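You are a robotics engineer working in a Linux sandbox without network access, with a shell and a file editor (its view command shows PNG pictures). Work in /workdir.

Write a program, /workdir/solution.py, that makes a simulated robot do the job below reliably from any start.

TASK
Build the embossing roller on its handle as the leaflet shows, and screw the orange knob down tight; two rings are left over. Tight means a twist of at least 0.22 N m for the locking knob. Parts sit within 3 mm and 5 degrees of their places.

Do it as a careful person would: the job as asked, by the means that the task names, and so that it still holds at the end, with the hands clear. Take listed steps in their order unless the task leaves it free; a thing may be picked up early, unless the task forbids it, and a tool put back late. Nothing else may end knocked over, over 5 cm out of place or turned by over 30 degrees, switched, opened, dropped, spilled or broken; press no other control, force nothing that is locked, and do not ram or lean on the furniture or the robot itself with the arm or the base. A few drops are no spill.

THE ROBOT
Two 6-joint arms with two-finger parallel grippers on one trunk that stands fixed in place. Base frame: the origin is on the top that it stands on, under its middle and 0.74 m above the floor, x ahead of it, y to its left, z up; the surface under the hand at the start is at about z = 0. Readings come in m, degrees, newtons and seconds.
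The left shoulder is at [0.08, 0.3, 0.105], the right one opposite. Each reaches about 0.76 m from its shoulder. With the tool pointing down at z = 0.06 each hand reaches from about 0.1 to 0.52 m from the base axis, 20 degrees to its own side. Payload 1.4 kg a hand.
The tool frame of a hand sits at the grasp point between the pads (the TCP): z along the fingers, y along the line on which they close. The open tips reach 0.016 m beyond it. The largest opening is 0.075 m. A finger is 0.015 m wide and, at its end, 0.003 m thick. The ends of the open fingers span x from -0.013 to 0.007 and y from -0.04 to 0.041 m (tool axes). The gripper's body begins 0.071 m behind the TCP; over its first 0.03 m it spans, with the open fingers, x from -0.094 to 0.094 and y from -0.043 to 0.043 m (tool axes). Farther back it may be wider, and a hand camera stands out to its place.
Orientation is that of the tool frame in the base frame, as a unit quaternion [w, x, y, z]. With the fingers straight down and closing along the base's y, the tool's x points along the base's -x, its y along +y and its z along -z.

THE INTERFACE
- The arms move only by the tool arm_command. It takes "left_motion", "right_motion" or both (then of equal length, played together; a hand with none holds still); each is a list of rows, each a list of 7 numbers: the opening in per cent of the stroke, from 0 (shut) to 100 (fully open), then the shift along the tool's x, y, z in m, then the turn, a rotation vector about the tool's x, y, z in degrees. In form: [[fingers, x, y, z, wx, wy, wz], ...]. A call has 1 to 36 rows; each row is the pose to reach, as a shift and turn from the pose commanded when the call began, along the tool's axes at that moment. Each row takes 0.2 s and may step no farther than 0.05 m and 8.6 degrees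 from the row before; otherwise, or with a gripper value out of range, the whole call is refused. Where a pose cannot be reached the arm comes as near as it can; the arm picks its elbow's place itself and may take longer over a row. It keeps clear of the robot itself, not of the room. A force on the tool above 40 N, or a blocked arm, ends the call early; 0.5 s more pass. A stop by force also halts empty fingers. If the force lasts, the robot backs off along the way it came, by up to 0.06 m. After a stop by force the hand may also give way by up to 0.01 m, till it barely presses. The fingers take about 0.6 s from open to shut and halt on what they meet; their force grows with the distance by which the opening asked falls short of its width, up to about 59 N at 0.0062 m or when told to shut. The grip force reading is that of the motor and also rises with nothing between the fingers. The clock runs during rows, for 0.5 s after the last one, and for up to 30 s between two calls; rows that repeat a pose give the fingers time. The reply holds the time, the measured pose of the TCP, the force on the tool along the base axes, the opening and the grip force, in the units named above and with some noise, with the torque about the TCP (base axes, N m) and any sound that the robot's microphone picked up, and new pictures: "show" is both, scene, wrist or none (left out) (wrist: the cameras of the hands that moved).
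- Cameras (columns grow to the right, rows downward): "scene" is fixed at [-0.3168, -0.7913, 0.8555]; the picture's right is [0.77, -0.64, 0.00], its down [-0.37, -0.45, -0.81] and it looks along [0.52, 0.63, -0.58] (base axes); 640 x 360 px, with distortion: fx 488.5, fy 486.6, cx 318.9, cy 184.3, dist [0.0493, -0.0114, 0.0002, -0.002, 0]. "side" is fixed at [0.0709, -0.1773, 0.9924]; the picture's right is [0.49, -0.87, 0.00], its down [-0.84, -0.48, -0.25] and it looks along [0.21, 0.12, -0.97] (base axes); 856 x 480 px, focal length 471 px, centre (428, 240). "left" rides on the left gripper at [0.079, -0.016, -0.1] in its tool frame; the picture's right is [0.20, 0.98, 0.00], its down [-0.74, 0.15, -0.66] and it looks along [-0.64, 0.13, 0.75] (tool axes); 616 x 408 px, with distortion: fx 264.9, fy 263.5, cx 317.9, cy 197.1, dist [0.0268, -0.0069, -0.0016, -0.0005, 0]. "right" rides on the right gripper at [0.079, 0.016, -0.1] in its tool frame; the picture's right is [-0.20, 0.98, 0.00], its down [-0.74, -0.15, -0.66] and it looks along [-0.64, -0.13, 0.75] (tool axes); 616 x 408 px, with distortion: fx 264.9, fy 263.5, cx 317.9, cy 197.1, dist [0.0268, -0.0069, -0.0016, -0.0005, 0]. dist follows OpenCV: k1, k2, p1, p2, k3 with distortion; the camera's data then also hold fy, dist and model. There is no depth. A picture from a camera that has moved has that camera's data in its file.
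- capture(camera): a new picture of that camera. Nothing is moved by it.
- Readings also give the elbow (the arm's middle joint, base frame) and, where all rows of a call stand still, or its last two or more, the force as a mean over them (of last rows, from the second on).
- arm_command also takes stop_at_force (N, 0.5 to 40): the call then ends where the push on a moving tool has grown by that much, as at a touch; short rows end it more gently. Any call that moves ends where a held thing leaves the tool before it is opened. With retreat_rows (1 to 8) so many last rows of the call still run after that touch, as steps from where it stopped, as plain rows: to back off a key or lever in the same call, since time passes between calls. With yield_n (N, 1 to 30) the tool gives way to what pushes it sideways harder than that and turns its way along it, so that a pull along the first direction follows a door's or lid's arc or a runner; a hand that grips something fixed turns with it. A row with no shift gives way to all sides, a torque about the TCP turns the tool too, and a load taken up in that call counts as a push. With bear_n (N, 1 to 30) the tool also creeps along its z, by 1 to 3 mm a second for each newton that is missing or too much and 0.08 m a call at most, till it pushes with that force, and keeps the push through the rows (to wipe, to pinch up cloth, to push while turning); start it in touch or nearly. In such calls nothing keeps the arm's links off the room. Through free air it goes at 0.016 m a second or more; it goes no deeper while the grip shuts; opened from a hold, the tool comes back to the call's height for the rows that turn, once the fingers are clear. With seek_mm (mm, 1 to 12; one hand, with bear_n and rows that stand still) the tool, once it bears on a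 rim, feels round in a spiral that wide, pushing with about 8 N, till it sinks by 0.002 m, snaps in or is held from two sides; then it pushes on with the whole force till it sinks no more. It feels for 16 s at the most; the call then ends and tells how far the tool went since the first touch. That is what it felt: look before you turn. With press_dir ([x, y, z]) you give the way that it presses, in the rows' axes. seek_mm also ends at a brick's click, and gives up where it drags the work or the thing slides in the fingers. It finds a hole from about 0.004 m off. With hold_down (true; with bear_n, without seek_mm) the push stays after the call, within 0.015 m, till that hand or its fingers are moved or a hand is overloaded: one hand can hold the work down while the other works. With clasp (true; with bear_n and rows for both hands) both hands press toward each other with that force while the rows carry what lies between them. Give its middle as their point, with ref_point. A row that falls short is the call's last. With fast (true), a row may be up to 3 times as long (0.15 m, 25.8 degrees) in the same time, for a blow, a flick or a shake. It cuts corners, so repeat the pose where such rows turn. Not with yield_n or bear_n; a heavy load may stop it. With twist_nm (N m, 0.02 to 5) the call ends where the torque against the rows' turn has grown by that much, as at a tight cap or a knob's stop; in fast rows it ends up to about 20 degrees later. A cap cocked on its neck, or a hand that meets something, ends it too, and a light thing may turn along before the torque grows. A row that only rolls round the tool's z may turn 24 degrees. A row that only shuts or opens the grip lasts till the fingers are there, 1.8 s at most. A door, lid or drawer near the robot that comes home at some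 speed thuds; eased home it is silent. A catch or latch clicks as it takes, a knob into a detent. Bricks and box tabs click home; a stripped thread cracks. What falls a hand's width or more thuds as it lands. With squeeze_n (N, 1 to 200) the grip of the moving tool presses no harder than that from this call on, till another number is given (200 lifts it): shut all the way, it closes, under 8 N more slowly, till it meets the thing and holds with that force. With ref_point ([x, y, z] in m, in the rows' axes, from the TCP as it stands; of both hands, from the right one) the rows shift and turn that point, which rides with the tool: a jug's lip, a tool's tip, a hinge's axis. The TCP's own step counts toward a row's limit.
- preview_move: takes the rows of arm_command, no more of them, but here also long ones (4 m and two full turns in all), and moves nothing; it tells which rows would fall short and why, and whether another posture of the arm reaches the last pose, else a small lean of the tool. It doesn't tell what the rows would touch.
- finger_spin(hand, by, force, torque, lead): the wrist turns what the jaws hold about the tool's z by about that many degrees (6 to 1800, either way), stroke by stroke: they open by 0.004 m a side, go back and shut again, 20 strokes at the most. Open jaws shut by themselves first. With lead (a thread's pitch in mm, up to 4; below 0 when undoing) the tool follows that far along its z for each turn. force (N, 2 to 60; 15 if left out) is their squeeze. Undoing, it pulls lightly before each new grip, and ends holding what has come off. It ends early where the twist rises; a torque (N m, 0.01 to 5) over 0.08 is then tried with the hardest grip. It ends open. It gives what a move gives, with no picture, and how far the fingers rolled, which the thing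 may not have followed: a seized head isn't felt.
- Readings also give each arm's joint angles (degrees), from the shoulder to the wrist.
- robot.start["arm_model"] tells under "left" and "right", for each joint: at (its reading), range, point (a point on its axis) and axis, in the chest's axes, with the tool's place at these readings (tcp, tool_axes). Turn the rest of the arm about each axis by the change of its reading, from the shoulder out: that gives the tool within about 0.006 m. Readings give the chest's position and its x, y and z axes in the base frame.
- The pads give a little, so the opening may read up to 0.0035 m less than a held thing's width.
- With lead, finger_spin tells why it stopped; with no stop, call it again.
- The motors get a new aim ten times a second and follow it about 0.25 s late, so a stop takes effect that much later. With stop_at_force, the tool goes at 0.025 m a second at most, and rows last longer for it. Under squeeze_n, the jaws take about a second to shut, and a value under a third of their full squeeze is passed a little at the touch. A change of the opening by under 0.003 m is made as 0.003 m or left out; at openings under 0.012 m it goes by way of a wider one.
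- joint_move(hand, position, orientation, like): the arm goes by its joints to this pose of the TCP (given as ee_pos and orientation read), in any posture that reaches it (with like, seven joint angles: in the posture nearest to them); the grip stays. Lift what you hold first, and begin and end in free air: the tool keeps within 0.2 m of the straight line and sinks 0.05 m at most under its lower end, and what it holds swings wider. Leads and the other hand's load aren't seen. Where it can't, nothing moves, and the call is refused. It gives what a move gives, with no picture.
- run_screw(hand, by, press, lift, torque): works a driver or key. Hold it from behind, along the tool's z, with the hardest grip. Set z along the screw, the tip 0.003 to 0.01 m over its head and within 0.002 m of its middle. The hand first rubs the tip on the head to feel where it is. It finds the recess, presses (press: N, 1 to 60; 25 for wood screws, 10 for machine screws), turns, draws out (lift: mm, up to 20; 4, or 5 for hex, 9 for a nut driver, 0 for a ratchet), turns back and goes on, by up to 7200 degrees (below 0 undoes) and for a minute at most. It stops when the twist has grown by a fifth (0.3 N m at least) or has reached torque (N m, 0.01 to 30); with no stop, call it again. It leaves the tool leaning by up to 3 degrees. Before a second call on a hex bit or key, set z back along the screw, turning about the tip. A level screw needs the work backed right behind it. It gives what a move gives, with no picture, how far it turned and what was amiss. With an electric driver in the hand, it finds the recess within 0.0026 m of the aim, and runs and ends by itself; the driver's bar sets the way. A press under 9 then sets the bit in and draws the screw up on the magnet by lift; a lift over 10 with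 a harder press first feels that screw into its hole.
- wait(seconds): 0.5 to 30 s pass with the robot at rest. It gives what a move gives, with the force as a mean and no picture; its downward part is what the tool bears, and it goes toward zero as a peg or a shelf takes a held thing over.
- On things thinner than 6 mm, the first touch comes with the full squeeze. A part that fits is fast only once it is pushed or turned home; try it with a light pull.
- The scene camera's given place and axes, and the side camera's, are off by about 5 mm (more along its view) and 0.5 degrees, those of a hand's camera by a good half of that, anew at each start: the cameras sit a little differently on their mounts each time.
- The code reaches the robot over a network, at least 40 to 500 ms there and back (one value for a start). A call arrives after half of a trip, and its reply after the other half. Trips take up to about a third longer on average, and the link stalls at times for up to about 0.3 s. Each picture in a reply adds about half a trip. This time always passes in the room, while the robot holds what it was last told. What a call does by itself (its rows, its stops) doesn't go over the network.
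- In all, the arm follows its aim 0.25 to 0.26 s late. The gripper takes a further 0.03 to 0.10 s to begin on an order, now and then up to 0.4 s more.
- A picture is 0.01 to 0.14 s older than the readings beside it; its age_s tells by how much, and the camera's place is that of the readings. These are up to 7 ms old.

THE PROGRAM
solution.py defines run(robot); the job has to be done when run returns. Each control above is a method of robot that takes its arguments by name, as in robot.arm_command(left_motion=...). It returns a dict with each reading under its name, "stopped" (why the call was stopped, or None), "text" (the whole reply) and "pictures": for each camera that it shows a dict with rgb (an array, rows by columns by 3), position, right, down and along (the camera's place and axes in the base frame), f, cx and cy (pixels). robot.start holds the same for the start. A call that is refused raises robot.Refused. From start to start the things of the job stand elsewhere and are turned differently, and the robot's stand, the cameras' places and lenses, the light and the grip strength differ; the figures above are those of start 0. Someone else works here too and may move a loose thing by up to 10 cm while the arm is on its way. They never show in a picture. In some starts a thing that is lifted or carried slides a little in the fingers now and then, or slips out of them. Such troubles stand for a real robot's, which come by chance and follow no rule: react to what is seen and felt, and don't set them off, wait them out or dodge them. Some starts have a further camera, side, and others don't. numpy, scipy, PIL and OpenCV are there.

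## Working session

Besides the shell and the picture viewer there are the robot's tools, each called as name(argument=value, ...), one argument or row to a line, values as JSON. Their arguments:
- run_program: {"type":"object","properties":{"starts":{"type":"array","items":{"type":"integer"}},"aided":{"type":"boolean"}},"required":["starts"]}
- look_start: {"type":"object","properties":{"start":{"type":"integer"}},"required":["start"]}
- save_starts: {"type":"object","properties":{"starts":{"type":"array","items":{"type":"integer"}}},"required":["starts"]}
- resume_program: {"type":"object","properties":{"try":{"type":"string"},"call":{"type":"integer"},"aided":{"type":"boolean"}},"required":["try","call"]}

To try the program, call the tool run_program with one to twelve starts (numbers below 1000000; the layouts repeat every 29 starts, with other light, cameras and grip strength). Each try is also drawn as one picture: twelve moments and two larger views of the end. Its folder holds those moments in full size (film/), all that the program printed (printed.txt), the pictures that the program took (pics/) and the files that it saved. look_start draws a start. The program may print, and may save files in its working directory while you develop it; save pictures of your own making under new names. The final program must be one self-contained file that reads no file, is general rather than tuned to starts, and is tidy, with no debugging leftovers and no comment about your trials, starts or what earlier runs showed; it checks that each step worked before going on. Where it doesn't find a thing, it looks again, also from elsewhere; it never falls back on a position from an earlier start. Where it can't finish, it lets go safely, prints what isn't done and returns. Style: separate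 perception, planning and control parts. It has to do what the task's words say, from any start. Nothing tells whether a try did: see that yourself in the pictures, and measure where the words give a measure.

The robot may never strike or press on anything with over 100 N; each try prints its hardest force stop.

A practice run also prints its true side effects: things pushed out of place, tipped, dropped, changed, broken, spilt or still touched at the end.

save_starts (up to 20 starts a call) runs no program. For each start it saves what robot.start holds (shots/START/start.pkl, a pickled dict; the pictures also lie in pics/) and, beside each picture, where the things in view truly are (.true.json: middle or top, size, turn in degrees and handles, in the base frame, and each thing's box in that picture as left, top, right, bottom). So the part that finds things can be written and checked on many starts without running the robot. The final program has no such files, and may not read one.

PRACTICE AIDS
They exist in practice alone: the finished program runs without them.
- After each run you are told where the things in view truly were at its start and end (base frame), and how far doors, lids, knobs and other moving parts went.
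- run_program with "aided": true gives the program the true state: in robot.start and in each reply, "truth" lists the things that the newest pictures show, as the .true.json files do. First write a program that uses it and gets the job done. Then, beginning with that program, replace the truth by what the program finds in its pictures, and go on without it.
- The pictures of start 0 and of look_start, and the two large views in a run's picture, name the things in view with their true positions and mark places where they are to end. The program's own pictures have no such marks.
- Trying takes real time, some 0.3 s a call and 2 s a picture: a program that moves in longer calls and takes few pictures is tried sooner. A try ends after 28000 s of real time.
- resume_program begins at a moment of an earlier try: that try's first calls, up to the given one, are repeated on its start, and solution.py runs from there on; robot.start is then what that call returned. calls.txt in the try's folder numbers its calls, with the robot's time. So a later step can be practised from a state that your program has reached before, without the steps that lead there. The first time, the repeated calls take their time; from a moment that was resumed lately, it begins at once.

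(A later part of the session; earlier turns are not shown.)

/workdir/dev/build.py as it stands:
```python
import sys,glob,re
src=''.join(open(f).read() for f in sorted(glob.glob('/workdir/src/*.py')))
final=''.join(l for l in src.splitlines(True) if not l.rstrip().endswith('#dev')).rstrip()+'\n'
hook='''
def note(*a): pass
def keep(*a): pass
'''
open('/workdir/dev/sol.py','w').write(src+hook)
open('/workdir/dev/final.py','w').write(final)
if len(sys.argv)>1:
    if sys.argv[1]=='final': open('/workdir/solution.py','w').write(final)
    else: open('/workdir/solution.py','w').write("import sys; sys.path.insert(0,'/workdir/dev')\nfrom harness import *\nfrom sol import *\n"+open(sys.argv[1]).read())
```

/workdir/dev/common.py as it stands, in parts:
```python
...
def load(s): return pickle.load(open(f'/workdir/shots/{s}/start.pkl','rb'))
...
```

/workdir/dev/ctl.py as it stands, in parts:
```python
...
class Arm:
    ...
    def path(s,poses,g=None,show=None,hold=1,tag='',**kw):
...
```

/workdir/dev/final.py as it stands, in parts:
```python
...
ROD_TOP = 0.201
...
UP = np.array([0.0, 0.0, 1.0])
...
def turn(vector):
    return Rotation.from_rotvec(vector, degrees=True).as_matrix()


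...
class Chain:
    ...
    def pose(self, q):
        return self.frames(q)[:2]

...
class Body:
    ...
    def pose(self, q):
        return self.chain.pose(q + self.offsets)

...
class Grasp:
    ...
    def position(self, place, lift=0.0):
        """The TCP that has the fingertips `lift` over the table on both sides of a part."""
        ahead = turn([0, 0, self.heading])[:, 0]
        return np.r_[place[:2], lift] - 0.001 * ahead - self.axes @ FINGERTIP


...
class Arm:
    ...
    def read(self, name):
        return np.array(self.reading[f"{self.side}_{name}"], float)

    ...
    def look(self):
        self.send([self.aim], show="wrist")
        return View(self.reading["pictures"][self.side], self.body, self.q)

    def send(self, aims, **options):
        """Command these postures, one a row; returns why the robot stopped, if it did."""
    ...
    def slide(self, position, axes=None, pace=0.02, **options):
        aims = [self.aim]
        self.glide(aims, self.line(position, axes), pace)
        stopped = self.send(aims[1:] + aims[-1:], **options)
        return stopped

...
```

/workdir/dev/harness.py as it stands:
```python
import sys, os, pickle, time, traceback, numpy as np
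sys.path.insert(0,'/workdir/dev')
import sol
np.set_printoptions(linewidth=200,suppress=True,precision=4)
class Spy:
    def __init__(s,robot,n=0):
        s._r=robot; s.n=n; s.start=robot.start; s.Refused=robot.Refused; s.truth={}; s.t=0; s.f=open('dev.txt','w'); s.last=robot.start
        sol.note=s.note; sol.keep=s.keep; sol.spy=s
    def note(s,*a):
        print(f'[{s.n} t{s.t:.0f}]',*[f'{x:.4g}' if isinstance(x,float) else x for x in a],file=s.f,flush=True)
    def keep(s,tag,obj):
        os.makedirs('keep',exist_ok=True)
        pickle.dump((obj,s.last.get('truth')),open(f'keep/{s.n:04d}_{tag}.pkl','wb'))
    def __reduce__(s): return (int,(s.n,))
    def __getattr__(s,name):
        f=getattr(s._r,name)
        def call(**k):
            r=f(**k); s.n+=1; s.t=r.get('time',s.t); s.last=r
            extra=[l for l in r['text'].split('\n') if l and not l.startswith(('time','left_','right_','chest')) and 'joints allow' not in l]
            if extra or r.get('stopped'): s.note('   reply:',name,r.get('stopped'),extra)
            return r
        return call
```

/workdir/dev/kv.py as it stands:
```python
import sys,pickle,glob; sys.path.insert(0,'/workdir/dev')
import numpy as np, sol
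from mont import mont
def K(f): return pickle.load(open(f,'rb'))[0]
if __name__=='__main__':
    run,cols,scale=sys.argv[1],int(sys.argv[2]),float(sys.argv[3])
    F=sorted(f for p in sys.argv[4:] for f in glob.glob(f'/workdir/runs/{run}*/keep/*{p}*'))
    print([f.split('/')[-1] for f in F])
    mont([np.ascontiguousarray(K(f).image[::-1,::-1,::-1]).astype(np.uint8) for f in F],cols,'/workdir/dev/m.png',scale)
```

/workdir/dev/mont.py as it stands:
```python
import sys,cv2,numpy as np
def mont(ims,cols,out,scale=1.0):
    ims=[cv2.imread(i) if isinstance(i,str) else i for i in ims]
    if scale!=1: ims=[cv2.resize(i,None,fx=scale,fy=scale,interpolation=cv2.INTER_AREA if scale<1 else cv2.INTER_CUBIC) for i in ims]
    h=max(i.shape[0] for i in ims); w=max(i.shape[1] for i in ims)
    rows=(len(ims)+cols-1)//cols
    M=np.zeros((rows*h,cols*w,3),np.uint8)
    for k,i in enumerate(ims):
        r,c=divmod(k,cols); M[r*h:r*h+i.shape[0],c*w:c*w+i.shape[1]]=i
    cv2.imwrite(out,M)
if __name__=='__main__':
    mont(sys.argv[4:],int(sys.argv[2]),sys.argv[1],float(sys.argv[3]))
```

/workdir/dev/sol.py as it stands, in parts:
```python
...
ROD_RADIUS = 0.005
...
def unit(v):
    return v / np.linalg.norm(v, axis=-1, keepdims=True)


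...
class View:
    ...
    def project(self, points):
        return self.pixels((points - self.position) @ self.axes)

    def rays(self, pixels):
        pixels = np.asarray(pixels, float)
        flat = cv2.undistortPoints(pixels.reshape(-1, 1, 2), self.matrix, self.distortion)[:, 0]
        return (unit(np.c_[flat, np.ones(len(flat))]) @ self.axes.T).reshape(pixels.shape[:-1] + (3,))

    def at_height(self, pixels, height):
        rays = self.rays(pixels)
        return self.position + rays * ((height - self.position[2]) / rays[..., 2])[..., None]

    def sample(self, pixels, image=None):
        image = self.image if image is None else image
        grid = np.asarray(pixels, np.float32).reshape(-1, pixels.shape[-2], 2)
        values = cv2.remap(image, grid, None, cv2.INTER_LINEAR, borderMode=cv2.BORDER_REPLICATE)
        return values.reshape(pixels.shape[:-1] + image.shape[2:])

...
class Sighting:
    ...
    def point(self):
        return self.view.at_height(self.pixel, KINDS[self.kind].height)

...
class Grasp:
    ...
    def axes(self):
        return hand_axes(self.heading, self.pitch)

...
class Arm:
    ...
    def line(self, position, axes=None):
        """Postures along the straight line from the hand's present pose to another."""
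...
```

View /workdir/dev/m.png

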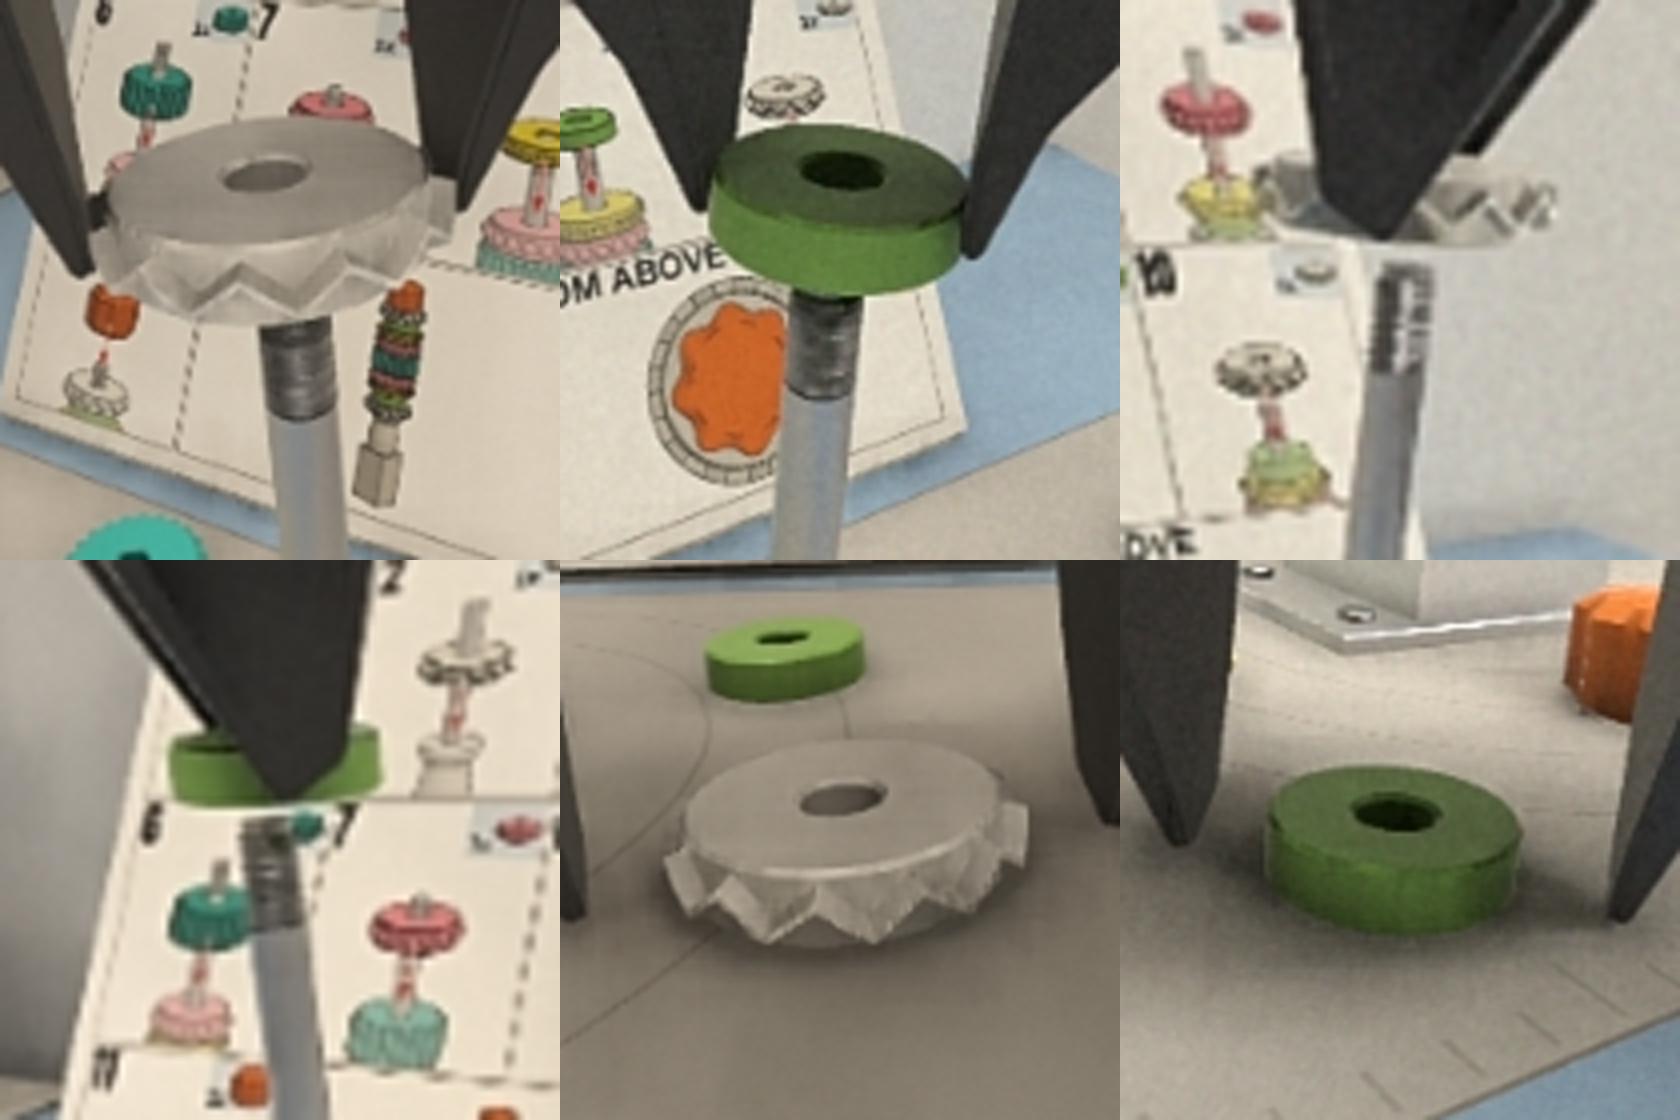

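```bash
cd /workdir && ls runs/010_start0/*.pkl && tail -30 runs/010_start0/calls.txt | cut -c1-150 | head -12 && cat >> dev/harness.py <<'EOF'
def resume(robot,path):
    n=int(path.split('ck_')[1].split('.')[0]); robot=Spy(robot,n)
    x=pickle.load(open(path,'rb')); J=x[0] if isinstance(x,tuple) else x
    for a in J.arms: a.robot=robot
    return robot,x
def true_of(robot,name,near=None):
    T=[t for t in robot.last.get('truth',[]) if name in t['name']]
    if near is not None: T=sorted(T,key=lambda t:np.linalg.norm(np.array(t['centre'])-near))[:1]
    return [(t['centre'],t.get('tilt'),t.get('yaw')) for t in T]
EOF
cat > dev/e3.py <<'EOF'
def run(robot):
    robot,(J,gi)=resume(robot,'/workdir/runs/010_start0/ck_50.pkl'); note=robot.note; keep=robot.keep; T=J.table
    try:
        a,o=J.arms
        R=turn([0,0,gi.heading])
        for off in ((0,0),(0.003,0),(-0.003,0),(0,0.003),(0.002,-0.003)):
            p=T.rod+R[:2,:2]@off
            a.slide(gi.position(p,ROD_TOP+0.03),gi.axes); a.slide(gi.position(p,ROD_TOP+0.012),gi.axes,pace=0.005)
            keep('own',a.look()); p0=a.pose[0]; note('off',off,true_of(robot,'zigzag',[.385,-.01,.2]),true_of(robot,'handle'))
            ax=a.body.chain.pose(a.aim)[1]
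            st=a.send([a.aim]*3,bear_n=6,seek_mm=5,press_dir=(ax.T@-UP).tolist()); 
            note('went',R.T@(a.pose[0]-p0)*1e3,a.read('ft_force')); a.aim=a.q
            keep('own',a.look()); note(true_of(robot,'zigzag',[.385,-.01,.2]),true_of(robot,'handle'),R.T@(a.pose[0]-p0)*1e3); keep('obs',o.look())
            a.slide(np.r_[a.pose[0][:2],p0[2]+0.02],gi.axes,pace=0.01)
            x,y,z,w=Rotation.from_matrix(a.body.chain.pose(a.q)[1]).as_quat(); a.aim=a.q
            a.reading=robot.joint_move(hand=a.side,position=a.body.chain.pose(a.aim)[0].tolist(),orientation=[w,x,y,z])
    except Exception: note(traceback.format_exc())
EOF
python3 dev/build.py dev/e3.py
```

```text
runs/010_start0/ck_34.pkl
runs/010_start0/ck_50.pkl
44 97.6 s arm_command
45 98.5 s arm_command
46 104.0 s arm_command
47 107.4 s arm_command
48 110.5 s arm_command
49 111.5 s arm_command
50 112.5 s arm_command
51 114.8 s arm_command
52 118.2 s arm_command
53 123.5 s arm_command
54 125.9 s arm_command
55 127.2 s arm_command
```

resume_program(
  try="010_start0",
  call=50,
  aided=true,
)

```text
start 0: the program ran to its end; ended at 248 s after 40 calls; force stops 0; side effects: roller ring1 is still touched; picture: runs/011_start0/film.png
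truly, at the start (base frame, m): zigzag ring middle [0.362, -0.143, 0.005], turned 32.0 degrees; spacer ring middle [0.261, 0.094, 0.005], turned 97.0 degrees; stitch ring middle [0.242, -0.246, 0.005], turned -2.0 degrees; pearl ring middle [0.436, 0.278, 0.006], turned -29.0 degrees; fluted ring middle [0.478, 0.118, 0.01], turned 127.0 degrees; pearl ring middle [0.129, -0.121, 0.006], turned 123.0 degrees; stitch ring middle [0.352, 0.097, 0.005], turned -166.0 degrees; spacer ring middle [0.44, -0.106, 0.005], turned 146.0 degrees; zigzag ring middle [0.29, 0.235, 0.005], turned -5.0 degrees; locking knob middle [0.297, 0.004, 0.012], turned -50.0 degrees; rope ring middle [0.445, -0.224, 0.006], turned 63.0 degrees; l-letter tile middle [0.404, 0.396, 0.011], turned -97.0 degrees; rope ring middle [0.449, 0.197, 0.006], turned 100.0 degrees; y-letter tile middle [0.338, 0.396, 0.011], turned 179.0 degrees; y-letter tile middle [0.464, 0.393, 0.011], turned 98.0 degrees; i-letter tile middle [0.4, 0.448, 0.011], turned 178.0 degrees
truly, at the end (base frame, m): zigzag ring middle [0.397, -0.013, 0.205], turned 43.0 degrees; spacer ring middle [0.261, 0.094, 0.005], turned 97.0 degrees; stitch ring middle [0.242, -0.246, 0.005], turned -2.0 degrees; pearl ring middle [0.436, 0.278, 0.006], turned -29.0 degrees; fluted ring middle [0.478, 0.118, 0.01], turned 127.0 degrees; pearl ring middle [0.129, -0.121, 0.006], turned 123.0 degrees; stitch ring middle [0.352, 0.097, 0.005], turned -166.0 degrees; spacer ring middle [0.44, -0.106, 0.005], turned 146.0 degrees; zigzag ring middle [0.29, 0.235, 0.005], turned -5.0 degrees; locking knob middle [0.297, 0.004, 0.012], turned -50.0 degrees; roller handle middle [0.387, -0.012, 0.104], turned -90.0 degrees; leaflet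 middle [0.629, 0.023, 0.133], turned -89.0 degrees; rope ring middle [0.449, 0.197, 0.006], turned 100.0 degrees; rope ring middle [0.445, -0.224, 0.006], turned 63.0 degrees; h-letter tile middle [0.272, 0.392, 0.011], turned -89.0 degrees; y-letter tile middle [0.338, 0.396, 0.011], turned 179.0 degrees
```

```bash
cd /workdir && cat $(ls -d runs/* | tail -1)/dev.txt | cut -c1-330
```

```text
[51 t115] slide right err [-1.2268 -1.2851 -0.6237] F [-3.  -2.7 -3.7]
[52 t118] slide right err [ 1.0099  1.1392 -5.2932] F [3.1 1.7 2.2]
[53 t118] off (0, 0) [([0.386, -0.007, 0.211], 2, 46.0)] [([0.385, -0.01, 0.103], 0, -90.0)]
[54 t131] went [ -0.7492   0.2121 -78.9503] [1.4 1.8 1.4]
[55 t132] [([0.385, -0.01, 0.131], 2, 46.0)] [([0.385, -0.01, 0.103], 0, -90.0)] [ -0.7492   0.2121 -78.9503]
[57 t138] slide right err [-0.805  -3.6057  7.4283] F [-2.7 -2.7 -3.8]
[59 t141] slide right err [-0.9902 -0.9518  0.81  ] F [-3.2 -3.1 -4. ]
[60 t144] slide right err [ 1.3391 -0.3849 -4.2501] F [3.2 3.1 2.7]
[61 t145] off (0.003, 0) [([0.389, -0.007, 0.212], 2, 46.0)] [([0.386, -0.01, 0.103], 1, -90.0)]
[62 t157] went [ -0.6643   0.2864 -79.4874] [2.1 2.7 0.5]
[63 t158] [([0.387, -0.009, 0.132], 3, 46.0)] [([0.386, -0.01, 0.103], 1, -90.0)] [ -0.6643   0.2864 -79.4874]
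[65 t164] slide right err [-2.7521 -2.4156  8.8615] F [-2.8 -3.3 -3.7]
[67 t167] slide right err [-0.167  -1.0059  0.45  ] F [-2.5 -1.8 -3.7]
[68 t170] slide right err [ 1.5139  0.6268 -4.7411] F [2.3 2.1 2.8]
[69 t171] off (-0.003, 0) [([0.386, -0.011, 0.211], 2, 45.0)] [([0.385, -0.01, 0.103], 0, -90.0)]
[70 t184] went [  1.1846   0.3432 -78.127 ] [2.7 2.2 0.9]
[71 t185] [([0.385, -0.011, 0.133], 2, 45.0)] [([0.385, -0.01, 0.103], 0, -90.0)] [  1.1093   0.4104 -78.1278]
[73 t191] slide right err [-1.9248 -2.6835  6.329 ] F [-2.2 -2.  -4.2]
[75 t193] slide right err [-0.4729 -2.4302 -0.5246] F [-1.9 -3.  -3.1]
[76 t196] slide right err [ 1.8563  0.2922 -4.4458] F [3.7 1.8 1.9]
[77 t197] off (0, 0.003) [([0.386, -0.007, 0.212], 2, 45.0)] [([0.385, -0.01, 0.103], 0, -90.0)]
[78 t210] went [  0.2854   1.4525 -79.2662] [3.3 0.9 1.3]
[79 t211] [([0.385, -0.008, 0.132], 2, 45.0)] [([0.385, -0.009, 0.103], 1, -90.0)] [  0.2856   1.4525 -79.2636]
[81 t217] slide right err [-1.258  -3.0528  7.5379] F [-3.5 -2.6 -3.2]
[83 t219] slide right err [-1.3452 -0.8364  0.3205] F [-3.8 -2.5 -3. ]
[84 t222] slide right err [-0.1522  0.712  -3.8154] F [2.9 2.8 2. ]
[85 t223] off (0.002, -0.003) [([0.389, -0.008, 0.213], 2, 45.0)] [([0.385, -0.01, 0.103], 0, -90.0)]
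[86 t242]    reply: arm_command None ['the right tool went since the first touch: [0.0039, 0.0024, -0.0016]']
[86 t242] went [ 8.3028 -1.6851 -9.3587] [-1.7  1.3 10.7]
[87 t243] [([0.395, -0.003, 0.206], 7, 45.0)] [([0.387, -0.008, 0.104], 2, -90.0)] [ 8.1932 -2.1285 -9.3491]
[89 t247] slide right err [  1.0364  -7.5821 -28.3542] F [-3.4 -1.7 -1.8]
```

```bash
cd /workdir && cat > src/25_close.py <<'EOF'
def facing(view, point):
    """The level direction that runs across the line of sight to a point."""
    return unit(np.cross(UP, point - view.position))


def summit(values, score):
    """Where a sampled score peaks, between the samples."""
    weight = np.maximum(score - score.max() + 0.12 * abs(score.max()), 0) + 1e-12
    weight *= np.abs(values - values[score.argmax()]) < 6 * (values[1] - values[0])
    return np.average(values, 0, weight)


def rod_offset(view, tip, lowest):
    """How far the rod's tip lies to the side of a guess, as this view has it; None if unseen."""
    across = facing(view, tip)
    drops = np.arange(0.003, min(max(tip[2] - lowest, 0.012), 0.05), 0.0005)
    offsets = np.arange(-0.022, 0.022, 0.00025)
    radius, blur = round(ROD_RADIUS / 0.00025), max(2, round(np.linalg.norm(tip - view.position) / 0.06))
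    best = 0.0, None
    for lean in np.linspace(-0.06, 0.06, 9):
        points = tip - drops[:, None, None] * UP + (offsets + lean * drops[:, None])[..., None] * across
        colour = view.sample(view.project(points))
        level = np.log(colour + 20)
        edge = np.tanh(np.linalg.norm(np.roll(level, blur, 1) - np.roll(level, -blur, 1), axis=-1) / 0.5)
        tinted = np.clip(np.ptp(colour, axis=-1) / (colour.max(-1) + 20) / 0.15 - 1.5, 0, 1).mean(0)
        edge = edge.mean(0)
        score = np.sqrt(np.roll(edge, radius) * np.roll(edge, -radius))
        score *= 1 - np.convolve(tinted, np.full(2 * radius - 7, 1 / (2 * radius - 7)), "same")
        inner = slice(2 * radius, -2 * radius)
        if score[inner].max() > best[0]:
            best = score[inner].max(), summit(offsets[inner], score[inner])
    note("rod_offset", best[0], best[1])  #dev
    return best[1] * across if best[0] > 0.2 else None


def finger_offset(view, position, axes, width):
    """How far another hand's near finger lies from where its readings have it; None if unseen."""
    side = np.sign((view.position - position) @ axes[:, 1]) * (width / 2 + 0.002)
    corners = np.array([[-0.019, -0.008], [-0.003, 0.016], [0.007, 0.016], [0.007, 0.003]])
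    along = np.linspace(0.1, 0.9, 12)[:, None]
    outline = np.concatenate([a + along * (b - a) for a, b in zip(corners, corners[1:])])
    outward = np.repeat(unit(np.diff(corners, axis=0)) @ [[0, 1], [-1, 0]], len(along), 0)
    steps = np.arange(-0.012, 0.012, 0.00025)
    across = facing(view, position)
    shifts = steps[:, None, None] * across + steps[:, None] * UP
    darkness = np.clip((110 - view.image.max(-1)) / 60, 0, 1)
    score = 0
    for sign in (-1, 1):
        x, z = (outline + sign * 0.001 * outward).T
        points = position + np.c_[x, np.full(len(x), side), z] @ axes.T
        score = score - sign * view.sample(view.project(points + shifts[:, :, None]), darkness).mean(-1)
    note("finger_offset", score.max(), summit(steps, score.max(1)), summit(steps, score.max(0)))  #dev
    if score.max() < 0.35:
        return None
    return summit(steps, score.max(1)) * across + summit(steps, score.max(0)) * UP


EOF
python3 dev/build.py; cat > dev/z2.py <<'EOF'
from kv import *
from sol import *
import cv2
sol.note=print
def crop(v,c,h,pts=(),size=420):
    u,w=v.project(c); k=size/(2*h)
    M=np.array([[-k,0,size/2+k*u],[0,-k,size/2+k*w]])
    im=cv2.warpAffine(v.image[...,::-1].astype(np.uint8),M,(size,size),flags=cv2.INTER_CUBIC)
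    for P,col in pts:
        for p in v.project(np.array(P).reshape(-1,3)):
            x,y=M@np.r_[p,1]; cv2.circle(im,(int(x*16),int(y*16)),20,col,-1,cv2.LINE_AA,4)
    return im
if __name__=='__main__':
  F=sorted(glob.glob('/workdir/runs/010*/keep/*o[wb]*'))+sorted(glob.glob('/workdir/runs/011*/keep/*o[wb]*'))[:3]
  tip=np.array([0.3912,-0.0067,ROD_TOP]); out=[]
  for f in F:
    v=K(f); d=rod_offset(v,tip,0.09); a=facing(v,tip); pts=[]
    if d is not None: pts.append(([tip+d+s*a*.005-UP*z for s in (-1,1) for z in (0,.007,.015,.022)],(0,0,255)))
    if 'own' in f: own=v
    else:
        p,R=own.body.pose(own.q); w=.0316 if '0073' in f else .045
        e=finger_offset(v,p,R,w); s=np.sign((v.position-p)@R[:,1])*(w/2+.002)
        pts.append(([p+e+R@[x,s,z] for x,z in [[-0.019, -0.008], [-0.003, 0.016], [0.007, 0.016], [0.007, 0.003]]],(0,255,0)))
    out.append(crop(v,tip if '011' not in f or '0053' in f else tip-UP*.05,60 if 'own' in f else 45,pts))
  mont(out,4,'/workdir/dev/m.png')
EOF
cd dev; python3 z2.py
```

```text
rod_offset 0.40392783 -0.011231497384378317Traceback (most recent call last):
  File "/workdir/dev/z2.py", line 21, in <module>
    p,R=own.body.pose(own.q); w=.0316 if '0073' in f else .045
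        ^^^
NameError: name 'own' is not defined
```

View /workdir/dev/m.png

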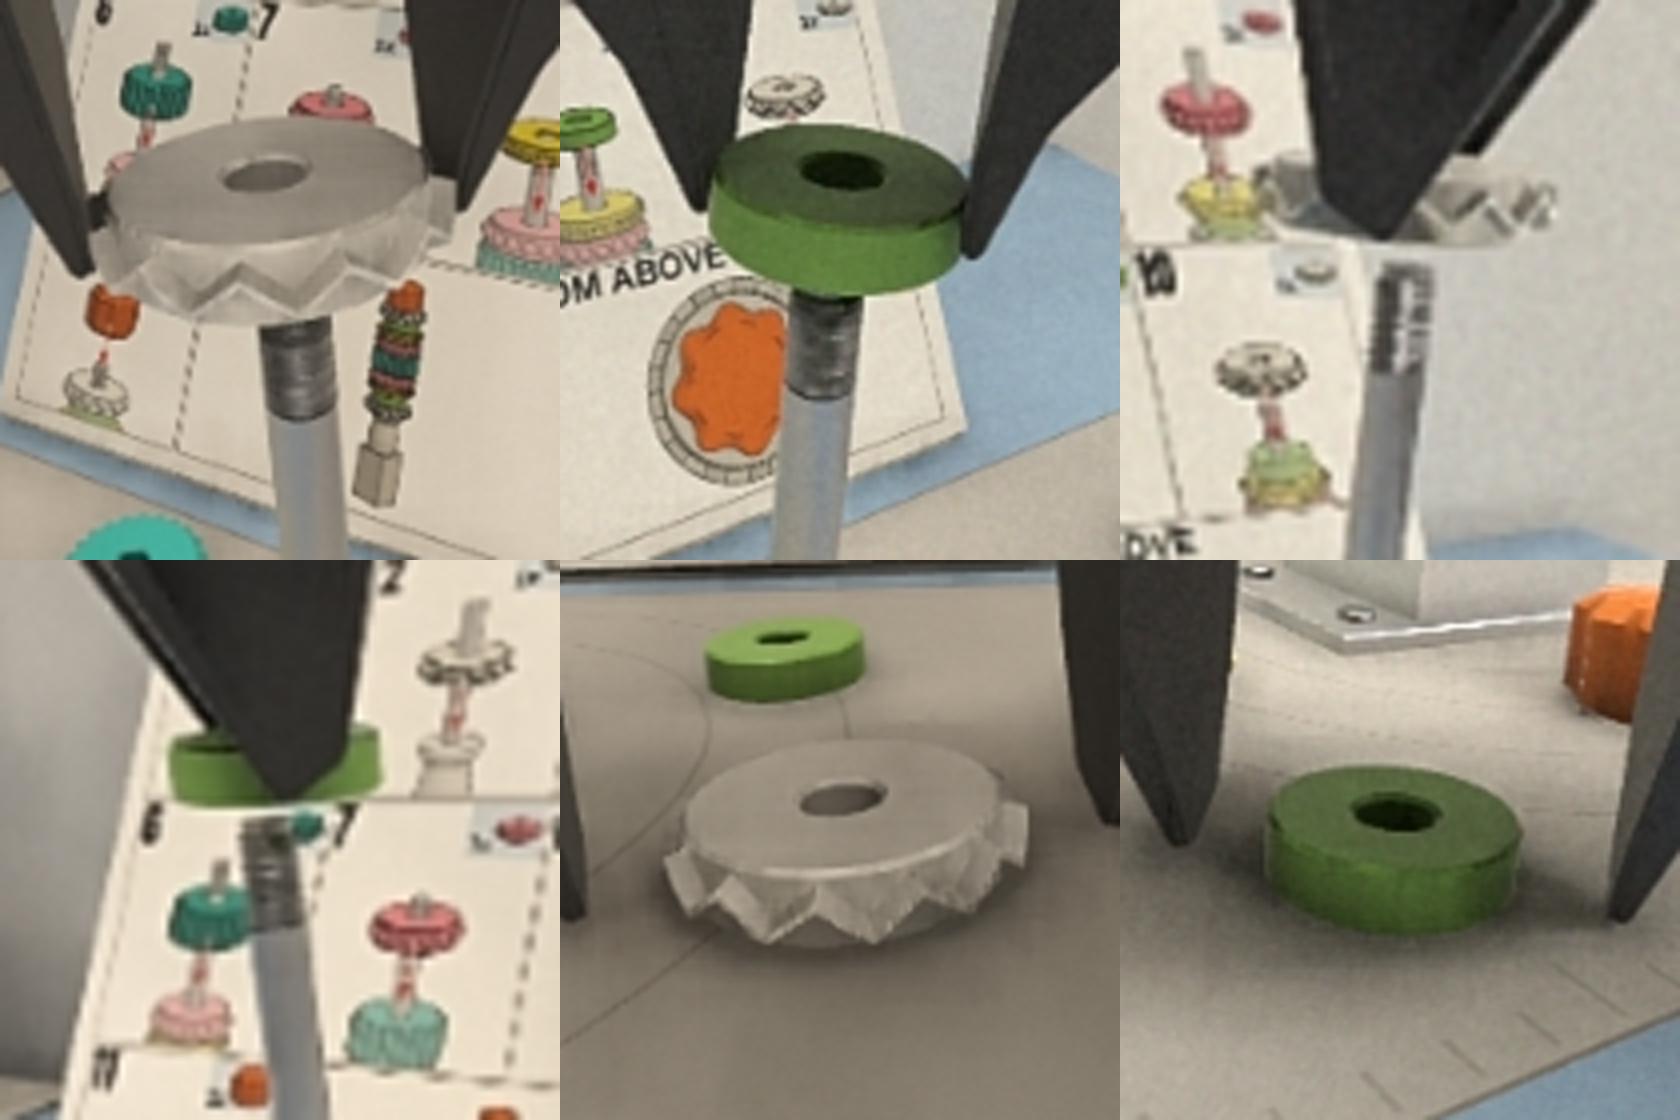

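```bash
cd /workdir/dev && sed -i "s#keep/\*o\[wb\]\*#keep/*_o[wb]*#g" z2.py && python3 z2.py
```

```text
rod_offset 0.657459 -0.0011244968076067877
rod_offset 0.8907399 -0.00029786928199812584
finger_offset 0.5362765 0.00022954899762688683 -0.0021860016629046204
rod_offset 0.65276176 -0.0003187353469163675
rod_offset 0.8303399 0.0007389540873510529
finger_offset 0.4563558 0.0009759309482397733 -0.0008653300753534947
rod_offset 0.66317695 -0.0013871153042838756
rod_offset 0.83446056 -0.0005998588665716019
rod_offset 0.3318083 -0.011170917504419746
finger_offset 0.5489624 -0.003084049980169117 -0.0022947037892099755
```

View /workdir/dev/m.png

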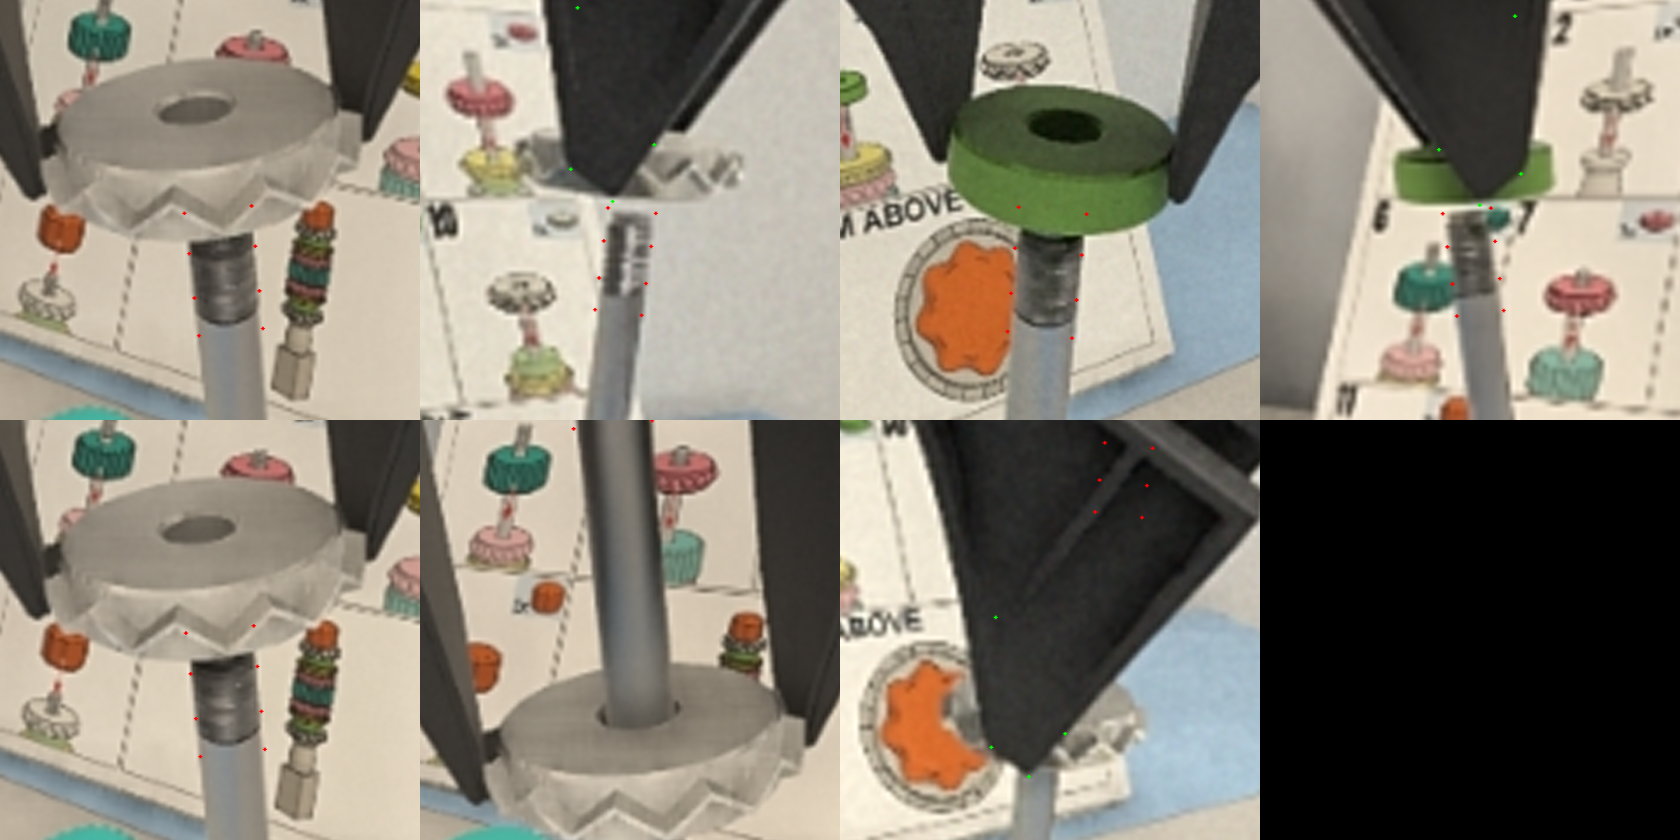

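```bash
cd /workdir/dev && cat > z3.py <<'EOF'
from kv import *
from sol import *
import cv2
def rect(v,o,ex,ey,xr,yr,s=0.0004):
    X,Y=np.meshgrid(np.arange(*xr,s),np.arange(*yr,s))
    im=(255*(v.sample(v.project(o+X[...,None]*ex+Y[...,None]*ey))/255)**0.55)[...,::-1].astype(np.uint8).copy()
    for x in np.arange(-.2,.2,.02):
        c=int((x-xr[0])/s); cv2.line(im,(c,0),(c,2000),(0,200,0) if abs(x)>1e-6 else (0,0,255),1); cv2.putText(im,f'{x*1e3:.0f}',(c+2,12),0,.4,(0,0,255))
        c=int((x-yr[0])/s); cv2.line(im,(0,c),(2000,c),(0,200,0) if abs(x)>1e-6 else (0,0,255),1); cv2.putText(im,f'{x*1e3:.0f}',(2,c-2),0,.4,(0,0,255))
    return im
own=K(glob.glob('/workdir/runs/011*/keep/0055_own*')[0]); v=K(glob.glob('/workdir/runs/011*/keep/0056_obs*')[0])
p,R=own.body.pose(own.q); p=p+finger_offset(v,p,R,.045); s=np.sign((v.position-p)@R[:,1])
A=rect(v,p+R[:,1]*s*.03,R[:,0],R[:,2],(-.12,.11),(-.14,.04))
h=K(glob.glob('/workdir/runs/010*/keep/0036*')[0]); p,R=h.body.pose(h.q)
B=rect(h,p+R[:,0]*.007,R[:,1],R[:,2],(-.09,.09),(-.1,.04))
# the observer's own open hand seen by the holder
o=K(glob.glob('/workdir/runs/010*/keep/0049*')[0])
mont([A,B],2,'/workdir/dev/m.png')
EOF
python3 z3.py
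```

```text
(no output)
```

View /workdir/dev/m.png

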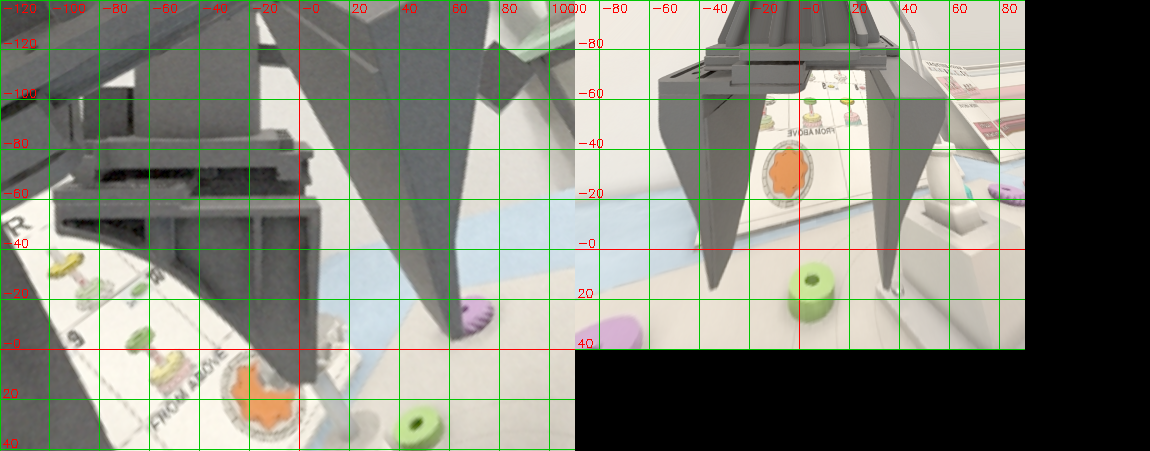

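```bash
cd /workdir/dev && python3 - <<'EOF'
from kv import *
from sol import *
v=K(glob.glob('/workdir/runs/010*/keep/0050_obs*')[0])
for px in ((649-616,481-408),(676-616,720-408)):
    r=v.rays(np.array([615-px[0],407-px[1]],float)); print(v.position+r*(0.236-v.position[1])/r[1], v.at_height(np.array([615-px[0],407-px[1]],float),0))
v=K(glob.glob('/workdir/runs/010*/keep/0049_own*')[0])
for px in ((606,505-408),(589,813-408)):
    r=v.rays(np.array([615-px[0],407-px[1]],float)); print(v.position+r*(-0.184-v.position[1])/r[1], v.at_height(np.array([615-px[0],407-px[1]],float),0))
EOF
```

```text
[0.68076405 0.236      0.25641836] [-7.46299145 -1.0465687   0.        ]
[ 0.54662676  0.236      -0.00706204] [0.53646155 0.23379754 0.        ]
[ 0.7025055  -0.184       0.25871344] [ 7.5977777  -2.03768063  0.        ]
[ 0.55355129 -0.184       0.00826502] [ 0.56168208 -0.18743076  0.        ]
```

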